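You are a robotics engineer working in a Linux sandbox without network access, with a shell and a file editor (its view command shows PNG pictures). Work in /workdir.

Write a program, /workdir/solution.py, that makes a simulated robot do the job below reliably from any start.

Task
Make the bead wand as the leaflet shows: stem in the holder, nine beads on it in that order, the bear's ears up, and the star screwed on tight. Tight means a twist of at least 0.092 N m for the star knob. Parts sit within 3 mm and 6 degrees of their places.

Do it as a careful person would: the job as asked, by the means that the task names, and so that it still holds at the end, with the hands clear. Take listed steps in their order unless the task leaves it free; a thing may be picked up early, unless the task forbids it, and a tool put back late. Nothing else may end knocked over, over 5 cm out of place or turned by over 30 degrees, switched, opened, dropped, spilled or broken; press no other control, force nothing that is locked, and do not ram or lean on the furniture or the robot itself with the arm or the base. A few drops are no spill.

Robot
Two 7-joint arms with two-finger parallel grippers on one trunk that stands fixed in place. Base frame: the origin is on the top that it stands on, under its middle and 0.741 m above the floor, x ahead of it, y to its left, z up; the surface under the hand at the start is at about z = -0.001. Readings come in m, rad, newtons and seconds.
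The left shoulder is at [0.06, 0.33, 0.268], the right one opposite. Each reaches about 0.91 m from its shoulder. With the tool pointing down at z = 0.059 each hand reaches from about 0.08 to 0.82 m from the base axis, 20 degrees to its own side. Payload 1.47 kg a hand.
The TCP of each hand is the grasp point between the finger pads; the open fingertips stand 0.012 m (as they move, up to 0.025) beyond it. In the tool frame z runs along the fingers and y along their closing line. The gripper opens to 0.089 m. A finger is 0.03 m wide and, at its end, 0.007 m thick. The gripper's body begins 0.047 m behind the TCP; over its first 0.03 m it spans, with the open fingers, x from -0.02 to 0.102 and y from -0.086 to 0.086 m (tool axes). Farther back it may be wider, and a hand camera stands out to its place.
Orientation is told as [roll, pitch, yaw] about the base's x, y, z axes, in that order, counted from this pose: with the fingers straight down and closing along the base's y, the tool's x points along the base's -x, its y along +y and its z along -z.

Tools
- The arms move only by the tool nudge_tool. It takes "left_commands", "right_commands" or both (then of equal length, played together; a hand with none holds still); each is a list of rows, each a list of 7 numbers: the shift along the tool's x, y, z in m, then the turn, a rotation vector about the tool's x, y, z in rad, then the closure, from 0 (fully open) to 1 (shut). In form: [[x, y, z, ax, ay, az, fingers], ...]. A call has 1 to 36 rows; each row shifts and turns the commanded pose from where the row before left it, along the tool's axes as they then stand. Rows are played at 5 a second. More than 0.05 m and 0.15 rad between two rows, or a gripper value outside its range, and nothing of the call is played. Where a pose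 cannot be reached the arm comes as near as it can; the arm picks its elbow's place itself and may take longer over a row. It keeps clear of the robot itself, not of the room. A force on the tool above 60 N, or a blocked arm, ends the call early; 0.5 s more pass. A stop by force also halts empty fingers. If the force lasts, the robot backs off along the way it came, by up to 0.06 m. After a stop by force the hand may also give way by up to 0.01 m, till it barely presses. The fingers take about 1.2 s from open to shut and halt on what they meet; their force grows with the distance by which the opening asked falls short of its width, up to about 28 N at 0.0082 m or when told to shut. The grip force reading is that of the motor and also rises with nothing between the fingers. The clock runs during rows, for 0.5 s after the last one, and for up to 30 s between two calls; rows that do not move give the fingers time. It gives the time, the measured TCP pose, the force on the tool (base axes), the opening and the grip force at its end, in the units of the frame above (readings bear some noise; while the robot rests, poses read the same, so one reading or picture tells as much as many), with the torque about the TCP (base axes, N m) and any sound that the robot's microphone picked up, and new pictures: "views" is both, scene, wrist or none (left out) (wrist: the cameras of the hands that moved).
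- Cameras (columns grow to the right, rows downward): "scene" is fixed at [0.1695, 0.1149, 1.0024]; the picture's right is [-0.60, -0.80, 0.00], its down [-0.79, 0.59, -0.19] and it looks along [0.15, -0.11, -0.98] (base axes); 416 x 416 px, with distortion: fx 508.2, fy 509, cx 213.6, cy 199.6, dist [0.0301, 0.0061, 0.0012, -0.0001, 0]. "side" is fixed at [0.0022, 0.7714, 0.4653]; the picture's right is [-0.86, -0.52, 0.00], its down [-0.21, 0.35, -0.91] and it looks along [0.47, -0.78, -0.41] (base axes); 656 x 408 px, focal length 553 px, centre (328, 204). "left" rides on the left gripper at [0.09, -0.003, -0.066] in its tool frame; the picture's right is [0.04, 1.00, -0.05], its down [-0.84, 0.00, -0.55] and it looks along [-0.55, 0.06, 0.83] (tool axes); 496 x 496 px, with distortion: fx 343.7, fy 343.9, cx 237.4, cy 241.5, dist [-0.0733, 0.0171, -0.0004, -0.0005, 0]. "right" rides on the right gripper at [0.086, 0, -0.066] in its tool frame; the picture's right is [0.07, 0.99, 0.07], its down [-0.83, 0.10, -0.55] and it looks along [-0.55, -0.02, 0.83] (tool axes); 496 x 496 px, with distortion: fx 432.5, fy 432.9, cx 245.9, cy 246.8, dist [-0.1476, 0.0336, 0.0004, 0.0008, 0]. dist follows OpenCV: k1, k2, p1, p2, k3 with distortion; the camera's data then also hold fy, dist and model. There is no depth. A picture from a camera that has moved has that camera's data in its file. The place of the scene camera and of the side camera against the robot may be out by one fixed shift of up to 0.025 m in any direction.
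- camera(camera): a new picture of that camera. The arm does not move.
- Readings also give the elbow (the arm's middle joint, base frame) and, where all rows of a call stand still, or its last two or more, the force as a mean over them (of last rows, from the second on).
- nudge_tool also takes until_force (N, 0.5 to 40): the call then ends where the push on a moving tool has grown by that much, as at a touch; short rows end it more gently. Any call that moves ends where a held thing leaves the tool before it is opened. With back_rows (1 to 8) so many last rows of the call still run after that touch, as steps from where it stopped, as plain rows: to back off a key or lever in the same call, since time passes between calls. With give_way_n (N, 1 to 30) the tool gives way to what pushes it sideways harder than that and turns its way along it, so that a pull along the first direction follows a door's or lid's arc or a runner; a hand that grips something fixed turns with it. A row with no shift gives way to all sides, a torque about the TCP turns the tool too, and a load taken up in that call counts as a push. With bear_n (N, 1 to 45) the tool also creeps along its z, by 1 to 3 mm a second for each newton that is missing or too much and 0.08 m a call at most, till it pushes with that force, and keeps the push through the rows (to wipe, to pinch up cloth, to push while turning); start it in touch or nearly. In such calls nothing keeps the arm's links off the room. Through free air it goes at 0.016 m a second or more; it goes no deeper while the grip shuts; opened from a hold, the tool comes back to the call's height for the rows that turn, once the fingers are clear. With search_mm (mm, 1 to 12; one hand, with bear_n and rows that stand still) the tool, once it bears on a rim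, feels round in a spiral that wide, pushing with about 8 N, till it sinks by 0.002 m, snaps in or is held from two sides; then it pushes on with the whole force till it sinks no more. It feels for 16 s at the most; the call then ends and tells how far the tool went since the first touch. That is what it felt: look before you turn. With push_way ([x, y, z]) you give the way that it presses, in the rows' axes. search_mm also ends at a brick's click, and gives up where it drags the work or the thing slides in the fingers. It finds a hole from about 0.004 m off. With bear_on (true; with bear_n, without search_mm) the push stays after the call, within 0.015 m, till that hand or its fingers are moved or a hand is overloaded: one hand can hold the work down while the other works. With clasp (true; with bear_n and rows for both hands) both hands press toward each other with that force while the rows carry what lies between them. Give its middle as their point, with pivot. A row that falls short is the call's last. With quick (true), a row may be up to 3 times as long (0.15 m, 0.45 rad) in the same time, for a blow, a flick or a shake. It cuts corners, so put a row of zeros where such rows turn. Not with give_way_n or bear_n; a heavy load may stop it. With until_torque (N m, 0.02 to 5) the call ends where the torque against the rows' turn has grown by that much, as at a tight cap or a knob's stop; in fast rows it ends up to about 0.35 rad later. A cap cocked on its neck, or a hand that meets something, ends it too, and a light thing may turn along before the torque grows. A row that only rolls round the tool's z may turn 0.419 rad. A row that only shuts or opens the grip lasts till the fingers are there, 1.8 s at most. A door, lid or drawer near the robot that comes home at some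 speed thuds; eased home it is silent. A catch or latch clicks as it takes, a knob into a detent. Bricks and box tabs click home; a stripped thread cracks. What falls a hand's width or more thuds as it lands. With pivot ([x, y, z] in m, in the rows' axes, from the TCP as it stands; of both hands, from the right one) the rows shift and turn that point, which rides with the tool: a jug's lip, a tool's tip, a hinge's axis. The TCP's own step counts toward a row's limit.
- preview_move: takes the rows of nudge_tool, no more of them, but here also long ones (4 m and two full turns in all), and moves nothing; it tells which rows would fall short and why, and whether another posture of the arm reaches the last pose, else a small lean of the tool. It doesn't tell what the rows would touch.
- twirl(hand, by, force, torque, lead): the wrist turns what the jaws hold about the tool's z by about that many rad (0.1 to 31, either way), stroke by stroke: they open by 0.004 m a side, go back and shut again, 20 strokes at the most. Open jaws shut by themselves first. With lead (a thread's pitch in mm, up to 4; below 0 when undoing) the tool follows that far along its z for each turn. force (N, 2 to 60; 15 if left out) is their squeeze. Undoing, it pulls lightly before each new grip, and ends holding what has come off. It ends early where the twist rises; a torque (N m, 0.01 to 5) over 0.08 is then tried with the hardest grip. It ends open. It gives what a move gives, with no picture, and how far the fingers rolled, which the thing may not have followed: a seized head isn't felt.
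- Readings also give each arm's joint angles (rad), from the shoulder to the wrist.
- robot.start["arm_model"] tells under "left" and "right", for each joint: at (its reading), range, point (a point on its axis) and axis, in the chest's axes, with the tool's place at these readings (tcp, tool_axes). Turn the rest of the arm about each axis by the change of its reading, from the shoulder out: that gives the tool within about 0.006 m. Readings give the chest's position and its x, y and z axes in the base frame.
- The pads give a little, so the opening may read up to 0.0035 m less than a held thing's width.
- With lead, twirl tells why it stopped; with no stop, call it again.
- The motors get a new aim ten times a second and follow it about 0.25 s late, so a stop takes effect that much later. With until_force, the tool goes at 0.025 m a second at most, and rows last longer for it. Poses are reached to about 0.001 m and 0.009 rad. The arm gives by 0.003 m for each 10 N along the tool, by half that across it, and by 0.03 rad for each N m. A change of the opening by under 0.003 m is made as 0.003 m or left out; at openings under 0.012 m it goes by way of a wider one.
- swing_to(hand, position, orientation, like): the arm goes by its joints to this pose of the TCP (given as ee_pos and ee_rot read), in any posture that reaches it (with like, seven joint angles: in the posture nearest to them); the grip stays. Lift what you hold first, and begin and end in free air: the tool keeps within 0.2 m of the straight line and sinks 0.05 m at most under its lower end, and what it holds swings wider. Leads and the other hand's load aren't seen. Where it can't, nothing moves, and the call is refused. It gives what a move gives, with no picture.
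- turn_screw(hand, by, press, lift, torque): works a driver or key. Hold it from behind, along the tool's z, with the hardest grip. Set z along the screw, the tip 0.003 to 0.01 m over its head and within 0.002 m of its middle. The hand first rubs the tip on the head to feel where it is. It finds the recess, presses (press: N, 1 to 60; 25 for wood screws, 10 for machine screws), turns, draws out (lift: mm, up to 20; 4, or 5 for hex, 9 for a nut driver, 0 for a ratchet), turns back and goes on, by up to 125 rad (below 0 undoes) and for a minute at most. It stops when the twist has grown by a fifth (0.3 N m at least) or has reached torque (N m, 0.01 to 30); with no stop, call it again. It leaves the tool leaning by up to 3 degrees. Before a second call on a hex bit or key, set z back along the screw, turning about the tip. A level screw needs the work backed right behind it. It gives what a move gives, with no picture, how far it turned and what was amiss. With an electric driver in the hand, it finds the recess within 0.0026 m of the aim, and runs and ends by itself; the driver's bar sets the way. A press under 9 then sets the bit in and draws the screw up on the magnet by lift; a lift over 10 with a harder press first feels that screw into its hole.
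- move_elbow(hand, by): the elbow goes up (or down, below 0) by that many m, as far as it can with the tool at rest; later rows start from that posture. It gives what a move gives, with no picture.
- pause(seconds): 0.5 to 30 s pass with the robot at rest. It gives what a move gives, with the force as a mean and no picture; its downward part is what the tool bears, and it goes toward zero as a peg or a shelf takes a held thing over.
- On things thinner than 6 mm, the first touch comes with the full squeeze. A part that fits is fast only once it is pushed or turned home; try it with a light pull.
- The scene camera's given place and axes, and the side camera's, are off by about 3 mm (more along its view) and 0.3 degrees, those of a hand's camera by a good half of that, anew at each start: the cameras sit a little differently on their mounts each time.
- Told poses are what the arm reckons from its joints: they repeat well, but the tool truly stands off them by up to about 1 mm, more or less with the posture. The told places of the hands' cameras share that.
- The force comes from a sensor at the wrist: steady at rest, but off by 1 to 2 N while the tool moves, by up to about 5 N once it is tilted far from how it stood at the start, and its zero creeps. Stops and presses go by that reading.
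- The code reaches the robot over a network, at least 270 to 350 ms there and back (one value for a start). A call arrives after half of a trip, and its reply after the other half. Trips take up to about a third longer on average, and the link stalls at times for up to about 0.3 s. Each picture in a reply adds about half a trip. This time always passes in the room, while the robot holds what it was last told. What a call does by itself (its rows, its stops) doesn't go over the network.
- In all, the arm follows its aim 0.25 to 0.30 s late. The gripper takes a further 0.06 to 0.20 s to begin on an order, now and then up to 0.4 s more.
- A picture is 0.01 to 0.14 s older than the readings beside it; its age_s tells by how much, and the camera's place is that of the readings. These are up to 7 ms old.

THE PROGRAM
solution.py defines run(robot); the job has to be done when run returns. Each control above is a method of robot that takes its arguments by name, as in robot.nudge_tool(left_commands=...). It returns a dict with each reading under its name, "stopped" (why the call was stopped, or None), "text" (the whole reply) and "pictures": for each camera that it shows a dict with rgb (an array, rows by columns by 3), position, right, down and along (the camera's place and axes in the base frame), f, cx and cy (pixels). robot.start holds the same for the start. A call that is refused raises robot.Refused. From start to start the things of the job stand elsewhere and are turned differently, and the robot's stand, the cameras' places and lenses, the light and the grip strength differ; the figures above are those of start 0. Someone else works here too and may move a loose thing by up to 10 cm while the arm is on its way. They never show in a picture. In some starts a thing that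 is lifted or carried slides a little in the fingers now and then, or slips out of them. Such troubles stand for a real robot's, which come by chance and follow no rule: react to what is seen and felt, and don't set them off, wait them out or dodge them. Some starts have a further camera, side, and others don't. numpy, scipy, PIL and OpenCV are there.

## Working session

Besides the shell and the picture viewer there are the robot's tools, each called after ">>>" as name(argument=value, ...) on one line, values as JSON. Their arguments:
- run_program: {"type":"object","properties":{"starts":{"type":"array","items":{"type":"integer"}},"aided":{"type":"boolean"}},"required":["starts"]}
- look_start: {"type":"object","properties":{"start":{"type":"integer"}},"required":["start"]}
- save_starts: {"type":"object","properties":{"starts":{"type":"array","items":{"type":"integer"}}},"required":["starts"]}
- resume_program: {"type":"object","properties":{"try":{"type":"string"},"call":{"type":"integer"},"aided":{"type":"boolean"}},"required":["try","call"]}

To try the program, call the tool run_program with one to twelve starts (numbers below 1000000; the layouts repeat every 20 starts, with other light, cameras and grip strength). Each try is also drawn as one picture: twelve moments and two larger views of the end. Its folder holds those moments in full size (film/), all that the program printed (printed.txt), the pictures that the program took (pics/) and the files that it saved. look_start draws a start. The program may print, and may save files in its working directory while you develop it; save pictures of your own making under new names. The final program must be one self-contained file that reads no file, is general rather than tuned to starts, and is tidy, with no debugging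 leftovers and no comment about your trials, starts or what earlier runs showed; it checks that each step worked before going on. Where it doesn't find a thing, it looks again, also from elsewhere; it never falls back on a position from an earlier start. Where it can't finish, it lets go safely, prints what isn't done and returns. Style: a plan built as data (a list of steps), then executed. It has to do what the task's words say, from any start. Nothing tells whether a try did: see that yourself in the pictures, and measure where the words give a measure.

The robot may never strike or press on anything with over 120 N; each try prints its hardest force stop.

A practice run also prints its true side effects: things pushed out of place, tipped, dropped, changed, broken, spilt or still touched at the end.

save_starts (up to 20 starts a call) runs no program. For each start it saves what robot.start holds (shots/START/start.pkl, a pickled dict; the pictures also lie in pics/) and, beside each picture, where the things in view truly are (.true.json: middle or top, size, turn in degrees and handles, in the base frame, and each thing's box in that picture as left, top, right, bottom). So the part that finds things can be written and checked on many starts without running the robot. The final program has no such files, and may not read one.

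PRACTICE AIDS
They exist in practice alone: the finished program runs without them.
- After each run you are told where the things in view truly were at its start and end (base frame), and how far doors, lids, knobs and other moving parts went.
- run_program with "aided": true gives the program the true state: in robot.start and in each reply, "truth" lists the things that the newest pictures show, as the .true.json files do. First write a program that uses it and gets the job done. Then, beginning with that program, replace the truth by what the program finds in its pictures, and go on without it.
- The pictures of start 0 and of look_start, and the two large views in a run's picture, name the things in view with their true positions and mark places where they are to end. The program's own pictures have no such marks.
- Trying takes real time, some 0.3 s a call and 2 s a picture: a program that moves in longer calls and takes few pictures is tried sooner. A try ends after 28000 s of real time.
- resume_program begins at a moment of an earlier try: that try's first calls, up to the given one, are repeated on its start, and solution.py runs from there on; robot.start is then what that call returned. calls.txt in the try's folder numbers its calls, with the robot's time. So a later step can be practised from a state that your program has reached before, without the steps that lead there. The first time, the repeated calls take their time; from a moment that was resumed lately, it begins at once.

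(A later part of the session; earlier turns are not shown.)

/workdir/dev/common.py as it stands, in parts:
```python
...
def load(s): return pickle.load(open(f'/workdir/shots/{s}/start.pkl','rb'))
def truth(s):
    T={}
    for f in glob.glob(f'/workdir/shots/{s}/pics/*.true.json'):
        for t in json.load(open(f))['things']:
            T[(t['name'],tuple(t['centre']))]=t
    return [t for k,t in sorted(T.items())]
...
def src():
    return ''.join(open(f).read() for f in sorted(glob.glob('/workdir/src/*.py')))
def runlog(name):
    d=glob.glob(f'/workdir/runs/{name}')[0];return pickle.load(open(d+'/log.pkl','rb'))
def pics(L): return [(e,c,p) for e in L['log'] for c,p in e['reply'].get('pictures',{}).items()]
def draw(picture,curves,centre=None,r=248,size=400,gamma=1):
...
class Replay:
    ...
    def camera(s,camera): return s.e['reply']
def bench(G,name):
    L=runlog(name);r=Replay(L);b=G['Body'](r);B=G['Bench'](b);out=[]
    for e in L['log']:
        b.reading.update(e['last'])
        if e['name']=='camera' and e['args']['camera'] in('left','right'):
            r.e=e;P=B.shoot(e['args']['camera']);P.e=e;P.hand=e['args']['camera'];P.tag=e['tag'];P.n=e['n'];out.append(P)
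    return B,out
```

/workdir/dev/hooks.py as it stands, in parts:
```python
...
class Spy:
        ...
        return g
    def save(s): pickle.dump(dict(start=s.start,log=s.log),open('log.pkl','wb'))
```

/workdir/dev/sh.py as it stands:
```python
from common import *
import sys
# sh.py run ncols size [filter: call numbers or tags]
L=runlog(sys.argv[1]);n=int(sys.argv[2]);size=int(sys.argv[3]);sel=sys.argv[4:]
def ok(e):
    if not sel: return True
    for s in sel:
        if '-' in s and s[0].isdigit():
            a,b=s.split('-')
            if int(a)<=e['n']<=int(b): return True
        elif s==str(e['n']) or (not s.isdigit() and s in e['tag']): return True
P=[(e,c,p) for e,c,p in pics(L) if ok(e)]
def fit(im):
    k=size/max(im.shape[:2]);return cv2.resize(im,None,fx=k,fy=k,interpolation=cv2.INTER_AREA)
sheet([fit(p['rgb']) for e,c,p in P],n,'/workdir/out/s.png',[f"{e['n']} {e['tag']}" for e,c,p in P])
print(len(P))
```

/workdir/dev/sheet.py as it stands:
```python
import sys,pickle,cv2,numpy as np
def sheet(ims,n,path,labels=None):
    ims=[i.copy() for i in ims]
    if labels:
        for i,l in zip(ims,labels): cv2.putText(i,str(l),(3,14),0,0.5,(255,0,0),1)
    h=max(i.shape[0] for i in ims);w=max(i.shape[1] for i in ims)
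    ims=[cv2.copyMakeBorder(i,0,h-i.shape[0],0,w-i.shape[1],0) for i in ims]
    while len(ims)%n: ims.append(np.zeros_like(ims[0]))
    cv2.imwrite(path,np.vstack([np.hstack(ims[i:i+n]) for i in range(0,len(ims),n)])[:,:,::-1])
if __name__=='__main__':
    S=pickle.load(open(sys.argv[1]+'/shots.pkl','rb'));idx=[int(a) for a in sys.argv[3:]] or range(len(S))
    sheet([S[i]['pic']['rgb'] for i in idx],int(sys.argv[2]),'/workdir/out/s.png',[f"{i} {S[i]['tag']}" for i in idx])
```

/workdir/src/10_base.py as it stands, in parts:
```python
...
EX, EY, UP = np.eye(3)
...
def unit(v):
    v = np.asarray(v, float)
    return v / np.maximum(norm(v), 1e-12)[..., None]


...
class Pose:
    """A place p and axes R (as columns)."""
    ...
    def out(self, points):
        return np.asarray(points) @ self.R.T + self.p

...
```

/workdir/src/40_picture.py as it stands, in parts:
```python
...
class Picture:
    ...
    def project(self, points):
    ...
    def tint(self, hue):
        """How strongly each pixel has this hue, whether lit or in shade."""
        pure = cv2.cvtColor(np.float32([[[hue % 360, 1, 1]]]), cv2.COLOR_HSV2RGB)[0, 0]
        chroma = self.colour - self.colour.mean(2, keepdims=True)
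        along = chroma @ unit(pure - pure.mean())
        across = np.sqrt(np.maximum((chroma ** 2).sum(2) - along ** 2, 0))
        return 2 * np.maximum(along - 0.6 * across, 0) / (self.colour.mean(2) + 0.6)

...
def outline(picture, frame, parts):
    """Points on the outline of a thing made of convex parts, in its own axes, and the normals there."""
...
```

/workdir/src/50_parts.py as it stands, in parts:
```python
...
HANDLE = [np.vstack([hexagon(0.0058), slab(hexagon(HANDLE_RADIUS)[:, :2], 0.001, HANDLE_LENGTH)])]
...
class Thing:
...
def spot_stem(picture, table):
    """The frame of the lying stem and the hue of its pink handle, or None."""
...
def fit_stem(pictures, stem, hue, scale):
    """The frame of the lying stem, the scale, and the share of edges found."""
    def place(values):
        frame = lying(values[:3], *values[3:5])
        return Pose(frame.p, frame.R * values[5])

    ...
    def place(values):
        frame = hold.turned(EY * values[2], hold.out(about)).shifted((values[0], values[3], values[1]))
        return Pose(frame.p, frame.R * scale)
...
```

>>> run_program(starts=[0,6], aided=true)

```text
start 0: the program ran to its end; ended at 148 s after 81 calls; force stops 0; side effects: none; picture: runs/008_start0/film.png
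truly, at the start (base frame, m): wand stem middle [0.48, 0.205, 0.016], turned -5.0 degrees; white ring bead middle [0.322, 0.332, 0.004], turned 7.0 degrees; purple round bead middle [0.332, 0.049, 0.006], turned -154.0 degrees; yellow cube bead middle [0.195, -0.117, 0.006], turned 55.0 degrees; pink round bead middle [0.349, 0.225, 0.006], turned 83.0 degrees; bear head bead middle [0.247, -0.003, 0.009], turned -62.0 degrees; green round bead middle [0.383, 0.135, 0.006], turned 154.0 degrees; blue cube bead middle [0.353, -0.028, 0.006], turned -56.0 degrees; pink round bead middle [0.48, -0.261, 0.006], turned 77.0 degrees; white ring bead middle [0.328, 0.15, 0.004], turned -42.0 degrees; star knob middle [0.43, -0.037, 0.005], turned 38.0 degrees; wand leaflet middle [0.629, 0.007, 0.134], turned -99.0 degrees; red cube bead middle [0.402, 0.246, 0.006], turned -98.0 degrees; orange round bead middle [0.258, -0.142, 0.006], turned -139.0 degrees; yellow lidded tub middle [0.595, -0.457, 0.031], turned -106.0 degrees
truly, at the end (base frame, m): wand stem middle [0.369, 0.048, 0.111], turned 81.0 degrees; white ring bead middle [0.322, 0.332, 0.004], turned 7.0 degrees; purple round bead middle [0.332, 0.049, 0.006], turned -154.0 degrees; yellow cube bead middle [0.195, -0.117, 0.006], turned 55.0 degrees; pink round bead middle [0.349, 0.225, 0.006], turned 83.0 degrees; bear head bead middle [0.247, -0.003, 0.009], turned -62.0 degrees; green round bead middle [0.383, 0.135, 0.006], turned 154.0 degrees; blue cube bead middle [0.353, -0.028, 0.006], turned -56.0 degrees; pink round bead middle [0.48, -0.261, 0.006], turned 77.0 degrees; white ring bead middle [0.369, 0.048, 0.08], turned -60.0 degrees; star knob middle [0.43, -0.037, 0.005], turned 38.0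 degrees; orange round bead middle [0.258, -0.142, 0.006], turned -139.0 degrees; red cube bead middle [0.402, 0.246, 0.006], turned -98.0 degrees; wand leaflet middle [0.629, 0.007, 0.134], turned -99.0 degrees
[0.3691 0.0484 0.0321] 1.0376239542587176 -0.0006090757925023282
   [27] nudge_tool stopped in row 7 (left hand): the force on the tool changed by as much as was asked; the commanded pose now lies on the row's line, as far along as the tool got
stem in hand [ 0.0007 -0.0001 -0.0498 -0.    ] 0.14864864864864866 False
stem in hand [-0.0031 -0.0007  0.0816 -0.0004] 0.20149253731343283 False
   [36] nudge_tool stopped in row 12 (left hand): the force on the tool changed by as much as was asked; the commanded pose now lies on the row's line, as far along as the tool got
depth [-0.0001  0.0014 -0.0092]
   [40] nudge_tool stopped in row 4 (left hand): the force on the tool changed by as much as was asked; the commanded pose now lies on the row's line, as far along as the tool got
pushed [ 0.0001 -0.0002  0.    ]
seated [ 0.355  -0.0376  0.0978] open 0.04 F [-0.2, 0.3, -0.4] [0.06, -0.01, -0.05] [('wand s', [0.369, 0.048, 0.111], 0)]
relook white right 1.0619262374480727 [0.3282 0.1499 0.0046] [ 0.0002 -0.0003  0.    ]
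held 0.0179 [-0.012   0.0002  0.0218]
over [0.3626 0.0512 0.2585] open 0.0179 F [0.1, 0.1, -0.1] [-0.01, 0.01, -0.01] [('wand s', [0.369, 0.048, 0.111], 0), ('white ', [0.322, 0.332, 0.004], 0), ('white ', [0.369, 0.049, 0.234], 0)]
on [0.362  0.0516 0.2293] open 0.0179 F [0.3, -0.1, -0.2] [0.01, 0.02, -0.01] [('wand s', [0.369, 0.049, 0.111], 0), ('white ', [0.322, 0.332, 0.004], 0), ('white ', [0.368, 0.049, 0.205], 0)]
[-0.0005  0.0003 -0.0199]
low [0.3617 0.0522 0.1588] open 0.0179 F [0.1, 0.2, 0.0] [-0.01, 0.01, -0.03] [('wand s', [0.368, 0.049, 0.111], 0), ('white ', [0.322, 0.332, 0.004], 0), ('white ', [0.368, 0.05, 0.134], 0)]
off [0.3609 0.0519 0.2793] open 0.04 F [0.4, 0.1, -0.3] [-0.01, 0.03, -0.03] [('wand s', [0.369, 0.048, 0.111], 0), ('white ', [0.322, 0.332, 0.004], 0), ('white ', [0.369, 0.048, 0.08], 0)]
TROUBLE no free way to the purple part

start 6: the program ran to its end; ended at 237 s after 131 calls; force stops 0; side effects: none; picture: runs/008_start6/film.png
truly, at the start (base frame, m): wand stem middle [0.452, 0.09, 0.009], turned -8.0 degrees; white ring bead middle [0.497, 0.199, -0.003], turned -148.0 degrees; purple round bead middle [0.304, -0.129, -0.001], turned 71.0 degrees; yellow cube bead middle [0.263, -0.017, -0.001], turned 167.0 degrees; pink round bead middle [0.428, -0.217, -0.001], turned 67.0 degrees; bear head bead middle [0.457, -0.079, 0.002], turned 52.0 degrees; green round bead middle [0.292, 0.198, -0.001], turned 15.0 degrees; blue cube bead middle [0.176, -0.308, -0.001], turned 105.0 degrees; pink round bead middle [0.282, 0.046, -0.001], turned -12.0 degrees; white ring bead middle [0.369, 0.003, -0.003], turned -92.0 degrees; star knob middle [0.377, -0.139, -0.002], turned 87.0 degrees; wand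 leaflet middle [0.604, -0.124, 0.126], turned -98.0 degrees; red cube bead middle [0.36, 0.143, -0.001], turned -102.0 degrees; orange round bead middle [0.229, -0.254, -0.001], turned -79.0 degrees; white lidded tub middle [0.71, 0.292, 0.021], turned -87.0 degrees
truly, at the end (base frame, m): wand stem middle [0.344, -0.068, 0.104], turned -98.0 degrees; white ring bead middle [0.497, 0.199, -0.003], turned -148.0 degrees; purple round bead middle [0.345, -0.068, 0.086], turned 92.0 degrees; yellow cube bead middle [0.345, -0.068, 0.101], turned 180.0 degrees; pink round bead middle [0.428, -0.217, -0.001], turned 67.0 degrees; bear head bead middle [0.457, -0.079, 0.002], turned 52.0 degrees; green round bead middle [0.292, 0.198, -0.001], turned 15.0 degrees; blue cube bead middle [0.176, -0.308, -0.001], turned 105.0 degrees; pink round bead middle [0.282, 0.046, -0.001], turned -12.0 degrees; white ring bead middle [0.344, -0.067, 0.073], turned -123.0 degrees; star knob middle [0.377, -0.139, -0.002], turned 87.0 degrees; wand leaflet middle [0.604, -0.124, 0.126], turned -98.0 degrees; red cube bead middle [0.36, 0.143, -0.001], turned -102.0 degrees; orange round bead middle [0.229, -0.254, -0.001], turned -79.0 degrees
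 0), ('white ', [0.497, 0.199, -0.003], 0), ('white ', [0.345, -0.067, 0.199], 0)]
[-0.     -0.0002 -0.0196]
low [ 0.3476 -0.0604  0.1522] open 0.0182 F [-1.0, 0.3, -0.7] [-0.12, -0.02, 0.16] [('wand s', [0.344, -0.067, 0.104], 0), ('white ', [0.497, 0.199, -0.003], 0), ('white ', [0.345, -0.066, 0.129], 0)]
off [ 0.3477 -0.0611  0.2725] open 0.0399 F [-0.9, 0.1, -0.7] [-0.1, -0.02, 0.14] [('wand s', [0.344, -0.067, 0.104], 0), ('white ', [0.497, 0.199, -0.003], 0), ('white ', [0.344, -0.067, 0.073], 0)]
relook purple left 1.5122269545489284 [ 0.3033 -0.129  -0.0009] [ 0.0023 -0.0006  0.    ]
held 0.0175 [-0.0105  0.0001  0.0197]
over [ 0.3387 -0.0707  0.252 ] open 0.0175 F [1.0, -0.6, -0.1] [0.07, 0.04, 0.14] [('wand s', [0.344, -0.067, 0.104], 0), ('purple', [0.343, -0.069, 0.231], 0)]
on [ 0.3383 -0.0708  0.2229] open 0.0175 F [1.4, -0.5, 0.1] [0.06, 0.1, 0.16] [('wand s', [0.344, -0.068, 0.104], 0), ('purple', [0.343, -0.068, 0.202], 0)]
[ 0.0003  0.0002 -0.0192]
low [ 0.3394 -0.0703  0.1523] open 0.0175 F [1.2, -0.6, 0.1] [0.07, 0.06, 0.17] [('wand s', [0.344, -0.068, 0.104], 0), ('purple', [0.344, -0.068, 0.131], 0)]
off [ 0.3388 -0.0704  0.2726] open 0.0393 F [1.5, -0.7, -0.2] [0.11, 0.06, 0.19] [('wand s', [0.344, -0.068, 0.104], 0), ('purple', [0.345, -0.068, 0.086], 0)]
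   !! posture differs [1.1705824139110286, 0.011447226243674712, -0.36471430167701285, 2.6810178864782057, 1.6690093185572117, 0.6444009191747243, -2.4933341279733736] [0.885, 0.009, -0.077, 2.683, 1.672, 0.637, -2.492]
relook yellow left 1.5813903790917732 [ 0.2647 -0.0161 -0.0009] [-0.0011 -0.0024  0.    ]
   [113] nudge_tool stopped in row 6 (left hand): the force on the tool changed by as much as was asked; the commanded pose now lies on the row's line, as far along as the tool got
held 0.0152 [-0.0105  0.0006  0.0197]
over [ 0.3445 -0.0617  0.2527] open 0.0152 F [-0.5, 0.5, -0.9] [-0.16, 0.01, 0.08] [('wand s', [0.344, -0.068, 0.104], 0), ('yellow', [0.344, -0.067, 0.232], 0)]
on [ 0.3449 -0.0611  0.2227] open 0.0152 F [-0.4, 0.4, -0.8] [-0.15, 0.02, 0.09] [('wand s', [0.344, -0.067, 0.104], 0), ('yellow', [0.345, -0.066, 0.202], 0)]
[ 0.0003 -0.     -0.0194]
low [ 0.3451 -0.0627  0.1527] open 0.0152 F [-0.4, 0.6, -0.4] [-0.14, 0.01, 0.09] [('wand s', [0.344, -0.068, 0.104], 0), ('yellow', [0.345, -0.068, 0.132], 0)]
off [ 0.3448 -0.062   0.2734] open 0.0403 F [-0.4, 0.6, -0.9] [-0.19, 0.02, 0.08] [('wand s', [0.344, -0.068, 0.104], 0), ('yellow', [0.345, -0.068, 0.101], 0)]
```

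```bash
cd /workdir/dev && head -c 1500 ../runs/008_start6/printed.txt; python sh.py 008_start6 5 330 60-131
```

```text
[ 0.3441 -0.0679  0.0244] 1.0471892503196336 -0.008614369485530252
stem in hand [-0.0059  0.0018 -0.0025 -0.0001] 0.6785714285714286 False
stem in hand [-0.0003  0.0007  0.0063 -0.0001] 0.7027027027027027 False
   [35] nudge_tool stopped in row 12 (left hand): the force on the tool changed by as much as was asked; the commanded pose now lies on the row's line, as far along as the tool got
   [36] nudge_tool the left tool went since the first touch: [0.0001, -0.0013, -0.018] | stopped in row 2 (left hand): it sank and bears again, or is held from two sides; the commanded pose is now the measured one
depth [ 0.0004 -0.0022 -0.0245]
   [40] nudge_tool stopped in row 4 (left hand): the force on the tool changed by as much as was asked; the commanded pose now lies on the row's line, as far along as the tool got
pushed [ 0.0005 -0.0004  0.    ]
seated [0.3544 0.0118 0.0896] open 0.0399 F [-0.9, 0.9, -0.5] [-0.16, 0.04, 0.2] [('wand s', [0.344, -0.068, 0.104], 0)]
relook white left 1.0806858018920458 [ 0.3697  0.0015 -0.0034] [ 0.0002 -0.0003  0.    ]
   [59] nudge_tool stopped in row 6 (left hand): the force on the tool changed by as much as was asked; the commanded pose now lies on the row's line, as far along as the tool got
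held 0.0182 [-0.012   0.0004  0.0222]
over [ 0.3467 -0.0614  0.2523] open 0.0182 F [-0.7, 0.6, -1.0] [-0.18, 0.02, 0.13] [('wand s', [0.344, -0.068, 0.104], 0), ('white ', [0.497, 0.199, -0.003], 0), ('white ', [0.344, -0.067, 0.228], 0)]
on [ 0.3475 -0.0613 25
```

View /workdir/out/s.png

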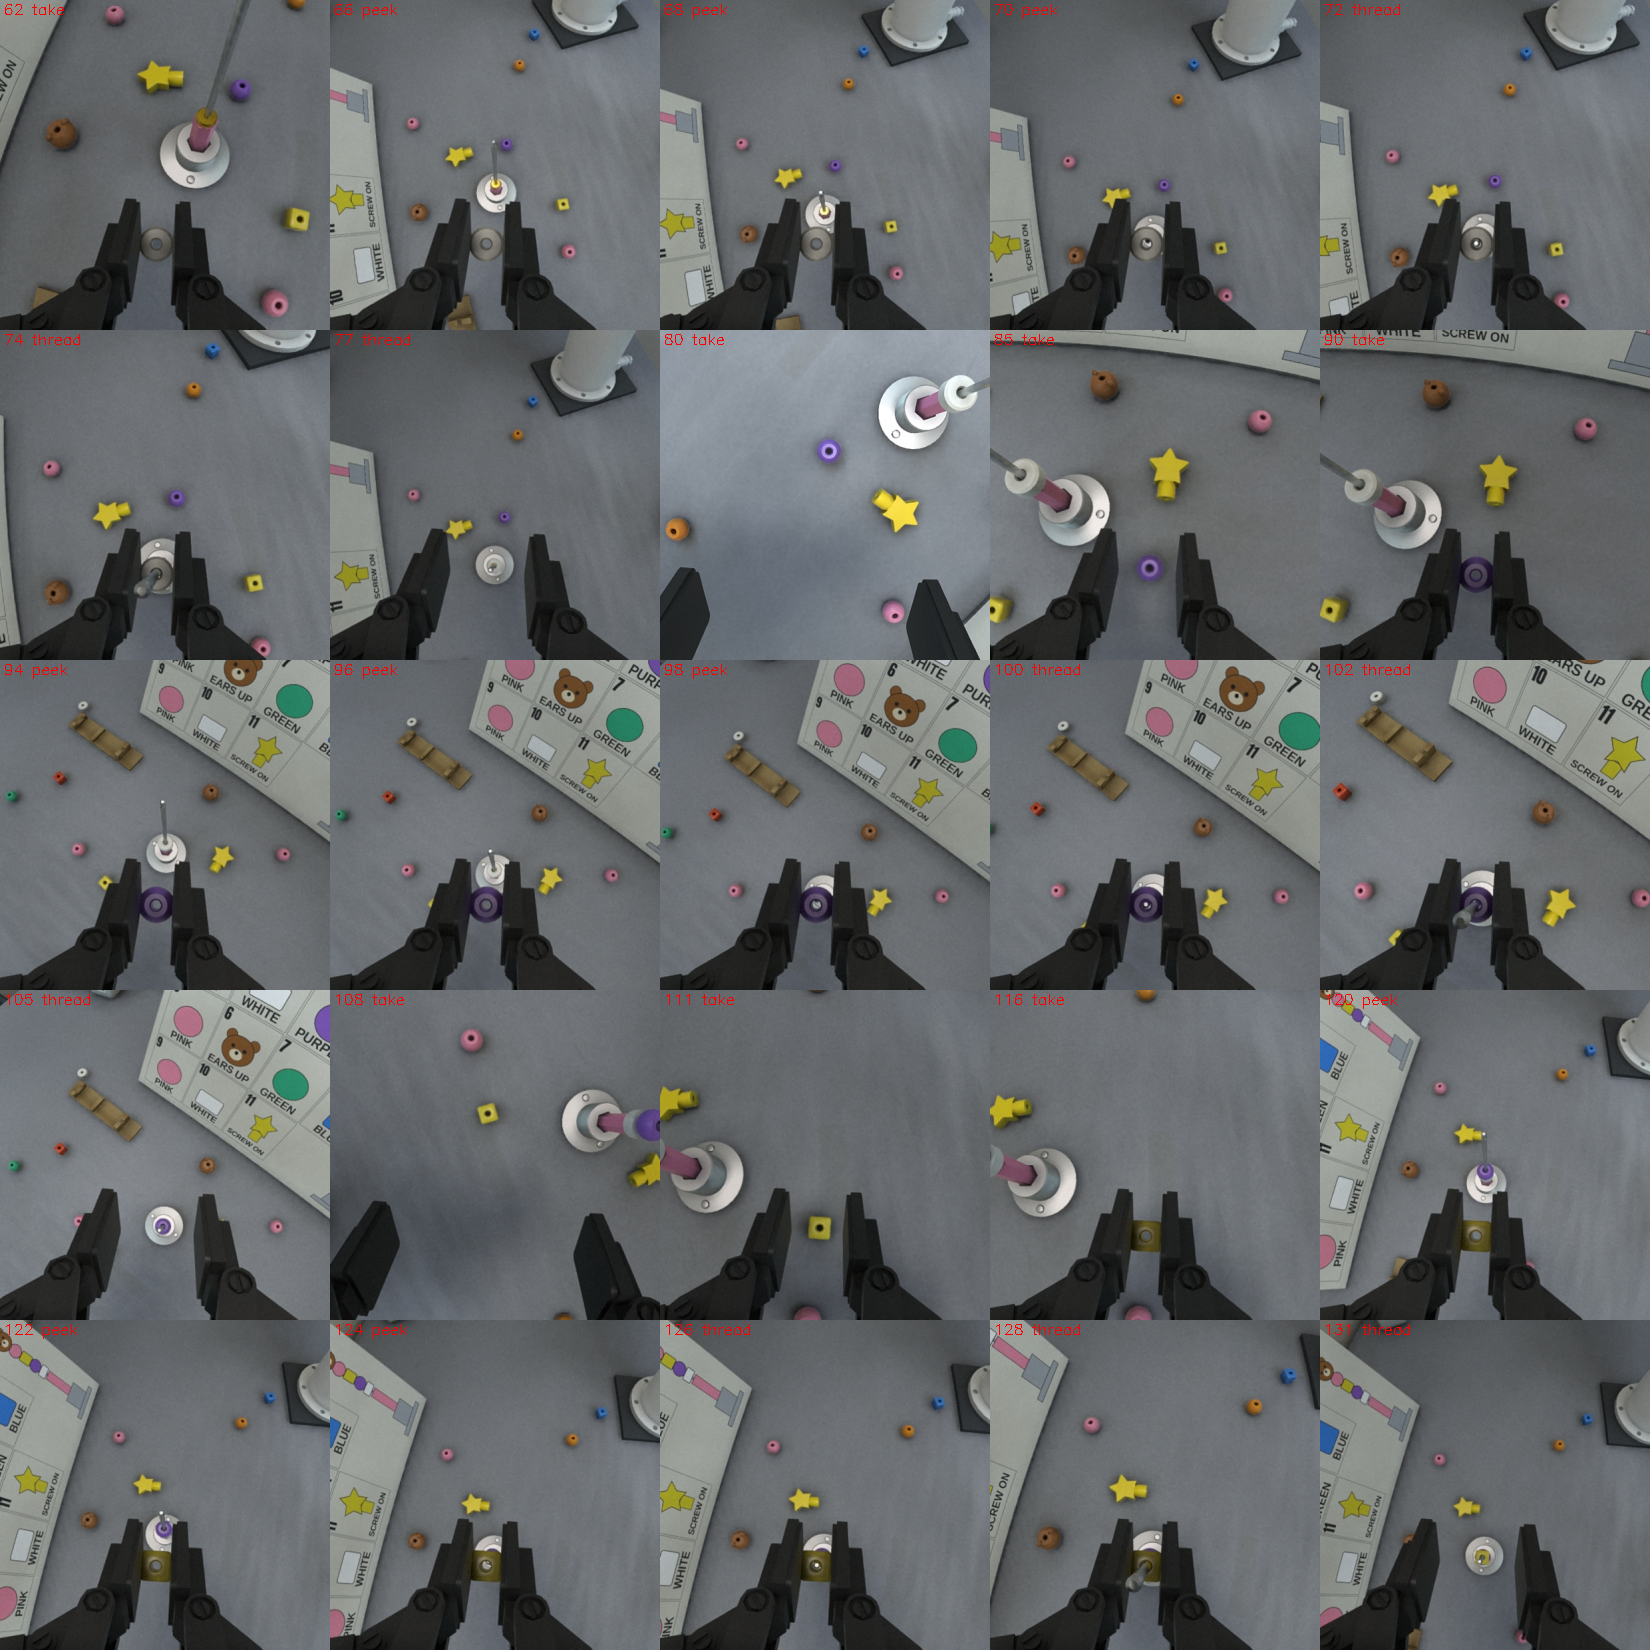

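```bash
cd /workdir && cat >> dev/hooks.py <<'EOF'
_fits=[]
_fit_outlines=fit_outlines
def fit_outlines(views,place,guess,leeway,*a,**k):
    v,f=_fit_outlines(views,place,guess,leeway,*a,**k)
    import sys
    rec=dict(by=sys._getframe(1).f_code.co_name,values=v,guess=np.array(guess),found=f,views=[])
    for P,im,parts in views:
        rec['views'].append((float(P.rgb[::7,::7].sum()),[P.project(place(x).out(outline(P,place(x),parts)[0])) for x in (np.array(guess,float),v)]))
    _fits.append(rec);return v,f
EOF
sed -i "s/pickle.dump(dict(start=s.start,log=s.log)/pickle.dump(dict(start=s.start,log=s.log,fits=_fits)/" dev/hooks.py
cat > dev/sf.py <<'EOF'
from common import *
import sys
# sf.py runglob by ncols size [calls a-b]
ims=[];lab=[]
for d in sorted(glob.glob('/workdir/runs/'+sys.argv[1])):
    L=pickle.load(open(d+'/log.pkl','rb'));size=int(sys.argv[4])
    K={float(p['rgb'].astype(np.float32)[::7,::7].sum()):(e,p) for e,c,p in pics(L)}
    best={}
    for f in L['fits']:
        if not any(b in f['by'] for b in sys.argv[2].split(',')): continue
        for key in {k for k,_ in f['views']}:
            if key in K and ((key,f['by']) not in best or f['found']>best[key,f['by']]['found']): best[key,f['by']]=f
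    for (key,_),f in best.items():
        e,p=K[key]
        if len(sys.argv)>5 and not int(sys.argv[5].split('-')[0])<=e['n']<=int(sys.argv[5].split('-')[1]): continue
        g=np.vstack([c[0] for k,c in f['views'] if k==key]);v=np.vstack([c[1] for k,c in f['views'] if k==key])
        a=np.vstack([g,v])
        if not len(a): a=np.array([[0,0],[496,496]])
        c=(a.min(0)+a.max(0))/2;r=np.ptp(a,axis=0).max()*.6+8;k=size/(2*r)
        M=np.array([[k,0,size/2-k*c[0]],[0,k,size/2-k*c[1]]])
        im=cv2.warpAffine((255*(p['rgb']/255)**.75).astype(np.uint8),M,(size,size),flags=cv2.INTER_CUBIC)
        for q in g[::3]: cv2.circle(im,tuple(np.round(M@[*q,1]).astype(int).tolist()),0,(255,0,0),-1)
        for q in v[::2]: cv2.circle(im,tuple(np.round(M@[*q,1]).astype(int).tolist()),1,(0,255,255),-1)
        ims.append(im);lab.append(f"{d.split('start')[1]}:{e['n']} {f['found']:.2f}")
sheet(ims,int(sys.argv[3]),'/workdir/out/s.png',lab);print(len(ims))
EOF
cd dev; python - <<'EOF'
from common import *
ims=[]
for s in (0,6):
    L=runlog(f'008_start{s}')
    P=[(e,p) for e,c,p in pics(L) if e['tag']=='stem'][-5:]
    for e,p in P[:-1]: ims.append(cv2.resize(p['rgb'][200:450,110:360],(400,400),interpolation=cv2.INTER_CUBIC))
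    for e in L['log']:
        if e['tag']=='stem' and e['n']>24: print(e['n'],e['name'],e['last']['left_ee_pos'],e['last']['left_opening'],e['last']['left_ft_force'],[(t['centre'],t['tilt'],t['foot_top_z']) for t in e['reply'].get('truth') or [] if 'stem' in t['name']] if e['name']=='camera' else '')
sheet(ims,4,'/workdir/out/s.png')
EOF
```

```text
25 camera [0.4892, 0.2638, 0.0788] 0.0301 [0.3, -0.2, -0.2] [([0.48, 0.205, 0.016], 90, [0.01, 0.023])]
26 nudge_tool [0.4891, 0.2642, 0.0492] 0.0301 [-0.1, 0.0, -0.1] 
27 nudge_tool [0.489, 0.2638, 0.0326] 0.0301 [-0.5, -0.4, 0.5] 
28 nudge_tool [0.489, 0.2637, 0.0329] 0.0141 [-0.5, 0.0, 1.1] 
29 nudge_tool [0.489, 0.2639, 0.1089] 0.0141 [0.1, -0.1, -0.5] 
30 camera [0.489, 0.2639, 0.1089] 0.0141 [0.1, -0.1, -0.5] [([0.48, 0.205, 0.093], 90, [0.086, 0.099])]
31 swing_to [0.3706, 0.1046, 0.1183] 0.0141 [0.0, 0.1, -0.6] 
32 swing_to [0.3654, 0.025, 0.1012] 0.0141 [-0.1, 0.1, -0.8] 
33 camera [0.3654, 0.025, 0.1012] 0.0141 [-0.1, 0.1, -0.8] [([0.366, 0.03, 0.163], 11, [0.06, 0.266])]
34 nudge_tool [0.3655, 0.0277, 0.0816] 0.0141 [-0.2, 0.2, -0.6] 
35 camera [0.3655, 0.0277, 0.0816] 0.0141 [-0.2, 0.2, -0.6] [([0.367, 0.037, 0.143], 6, [0.039, 0.247])]
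36 nudge_tool [0.366, 0.0281, 0.0664] 0.0141 [-0.4, 1.1, -0.3] 
37 nudge_tool [0.3662, 0.0267, 0.0665] 0.0259 [0.0, 0.2, -0.2] 
38 nudge_tool [0.366, 0.0271, 0.0742] 0.0259 [-0.2, 0.0, -0.6] 
39 nudge_tool [0.3662, 0.0272, 0.0748] 0.0141 [-0.1, 0.1, -0.4] 
40 nudge_tool [0.3663, 0.027, 0.0748] 0.0141 [-0.3, 0.1, 0.2] 
41 nudge_tool [0.3663, 0.027, 0.0748] 0.04 [-0.2, 0.2, -0.5] 
42 nudge_tool [0.355, -0.0376, 0.0978] 0.04 [-0.2, 0.3, -0.4] 
43 camera [0.355, -0.0376, 0.0978] 0.04 [-0.2, 0.3, -0.4] [([0.369, 0.048, 0.111], 0, [0.006, 0.215])]
25 nudge_tool [0.4608, 0.1504, 0.0466] 0.03 [0.1, -0.6, 0.0] 
26 nudge_tool [0.4605, 0.1507, 0.0267] 0.03 [0.4, -0.6, 0.0] 
27 nudge_tool [0.4607, 0.1505, 0.027] 0.0139 [0.6, -0.7, 0.1] 
28 nudge_tool [0.4605, 0.1502, 0.1077] 0.0139 [0.4, -0.3, -0.5] 
29 camera [0.4605, 0.1502, 0.1077] 0.0139 [0.4, -0.3, -0.5] [([0.452, 0.09, 0.09], 90, [0.084, 0.096])]
30 swing_to [0.3628, 0.0329, 0.099] 0.0139 [-0.7, 0.1, -0.7] 
31 swing_to [0.3463, -0.0494, 0.1045] 0.0139 [-0.9, 1.1, -0.9] 
32 camera [0.3463, -0.0494, 0.1045] 0.0139 [-0.9, 1.1, -0.9] [([0.343, -0.067, 0.164], 0, [0.06, 0.269])]
33 nudge_tool [0.3471, -0.0485, 0.0815] 0.0139 [-0.9, 0.5, -0.6] 
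34 camera [0.3471, -0.0485, 0.0815] 0.0139 [-0.9, 0.5, -0.6] [([0.344, -0.066, 0.14], 0, [0.036, 0.245])]
35 nudge_tool [0.3467, -0.0499, 0.0693] 0.0139 [-0.8, -0.6, 0.5] 
36 nudge_tool [0.3469, -0.051, 0.051] 0.0139 [-0.6, 0.5, 0.0] 
37 nudge_tool [0.3469, -0.051, 0.0509] 0.0261 [-0.5, 0.6, -0.3] 
38 nudge_tool [0.3467, -0.051, 0.059] 0.0261 [-0.6, 1.0, -1.1] 
39 nudge_tool [0.3466, -0.0511, 0.0588] 0.0139 [-0.8, 1.0, -0.9] 
40 nudge_tool [0.3471, -0.0515, 0.0588] 0.0139 [-0.8, 0.9, -0.6] 
41 nudge_tool [0.3471, -0.0515, 0.0588] 0.0399 [-0.7, 0.9, -0.7] 
42 nudge_tool [0.3544, 0.0118, 0.0896] 0.0399 [-0.9, 0.9, -0.5] 
43 camera [0.3544, 0.0118, 0.0896] 0.0399 [-0.9, 0.9, -0.5] [([0.344, -0.068, 0.104], 0, [-0.001, 0.208])]
```

View /workdir/out/s.png

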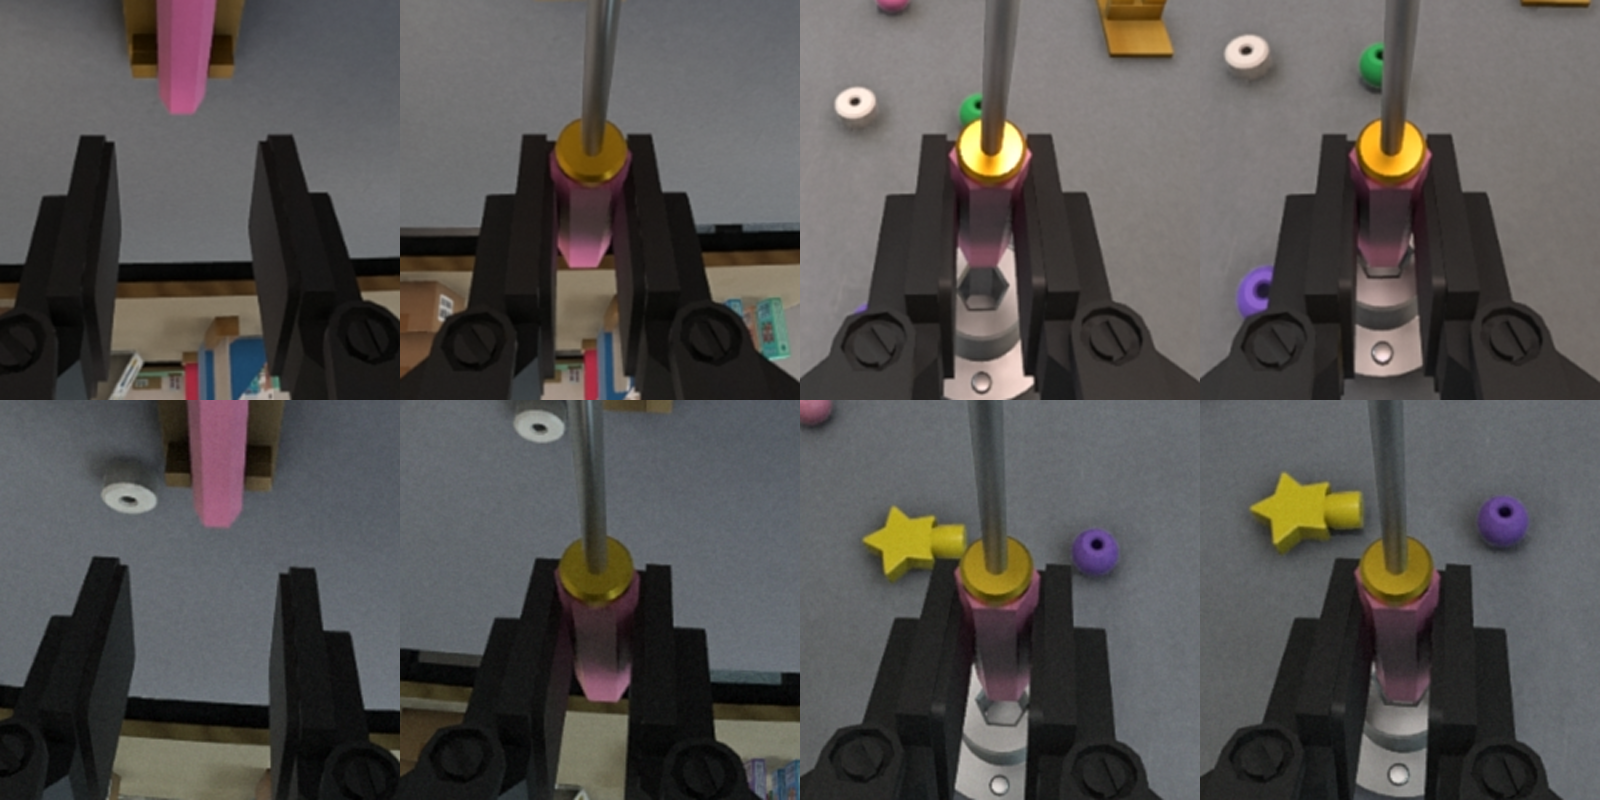

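```bash
cd /workdir/dev && cat > t5.py <<'EOF'
from common import *
exec(src())
ims=[]
for name in ('007_start0','007_start1','007_start2','007_start6','008_start0','008_start6'):
    s=int(name.split('start')[1]);B,Ps=bench(globals(),name);T=truth(s)
    table=[t for t in T if 'ring' in t['name']][0]['foot_top_z'][0];st=[t for t in T if 'stem' in t['name']][0];sc=st['size'][2]/.2
    S=[P for P in Ps if P.tag=='stem'];V=S[-2:] if name<'008' else S[1:3]
    seen=spot_stem(V[1],table)
    stem,k,f=fit_stem(V,*seen,sc)
    print(name,'err',(stem.out(UP*.1*sc)-st['centre'])*1e3,'pitch',stem.R[2,2],'scale',k,sc,f,'h',(stem.p[2]-table)/sc,[np.round(unit(P.camera.p-stem.p)@stem.R,2) for P in V])
    for P in V:
        F=Pose(stem.p,stem.R*k);im=P.tint(seen[1]);P.rgb=np.dstack([np.clip(im*600,0,255)]*3) if P is V[1] else P.rgb
        ims.append(draw(P,[P.project(F.out(outline(P,F,HANDLE)[0]))],P.project(F.out(UP*.032)),85))
sheet(ims,4,'/workdir/out/s.png')
EOF
python t5.py
```

```text
007_start0 err [ 0.1234  0.0145 -0.2005] pitch 0.010763049345015246 scale 1.1082870550400787 1.0399999999999998 0.8571428571428571 h 0.015077105590613569 [array([-0.31,  0.8 ,  0.51]), array([0.35, 0.93, 0.07])]
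007_start1 err [-0.2135  1.0767 -0.5743] pitch 0.002253847212067667 scale 1.021111457668248 1.025 0.7269736842105263 h 0.01579964167456683 [array([-0.41,  0.87,  0.28]), array([0.4 , 0.86, 0.31])]
007_start2 err [-0.0934  0.341  -3.1307] pitch -0.00783386285310637 scale 1.068148921977056 1.0299999999999998 0.8989547038327527 h 0.015219608243369228 [array([0.31, 0.82, 0.48]), array([-0.36,  0.93,  0.02])]
007_start6 err [ 1.5433  6.8483 -2.1006] pitch -0.0004404689178276681 scale 1.1267419733962307 1.045 0.8612903225806452 h 0.014301830660776999 [array([-0.42,  0.84,  0.33]), array([0.41, 0.86, 0.3 ])]
008_start0 err [  0.0804   0.0021 -15.1675] pitch -0.13987957860225353 scale 1.112489101561669 1.0399999999999998 0.8745387453874539 h 0.015750023823380643 [array([0.03, 0.89, 0.45]), array([-0.04,  0.92, -0.39])]
008_start6 err [ 0.7834  0.8077 -1.4157] pitch 0.0042758557128198494 scale 1.1088311874777919 1.045 0.8646864686468647 h 0.014485586553694398 [array([ 0.27,  0.95, -0.16]), array([-0.24,  0.82,  0.52])]
```

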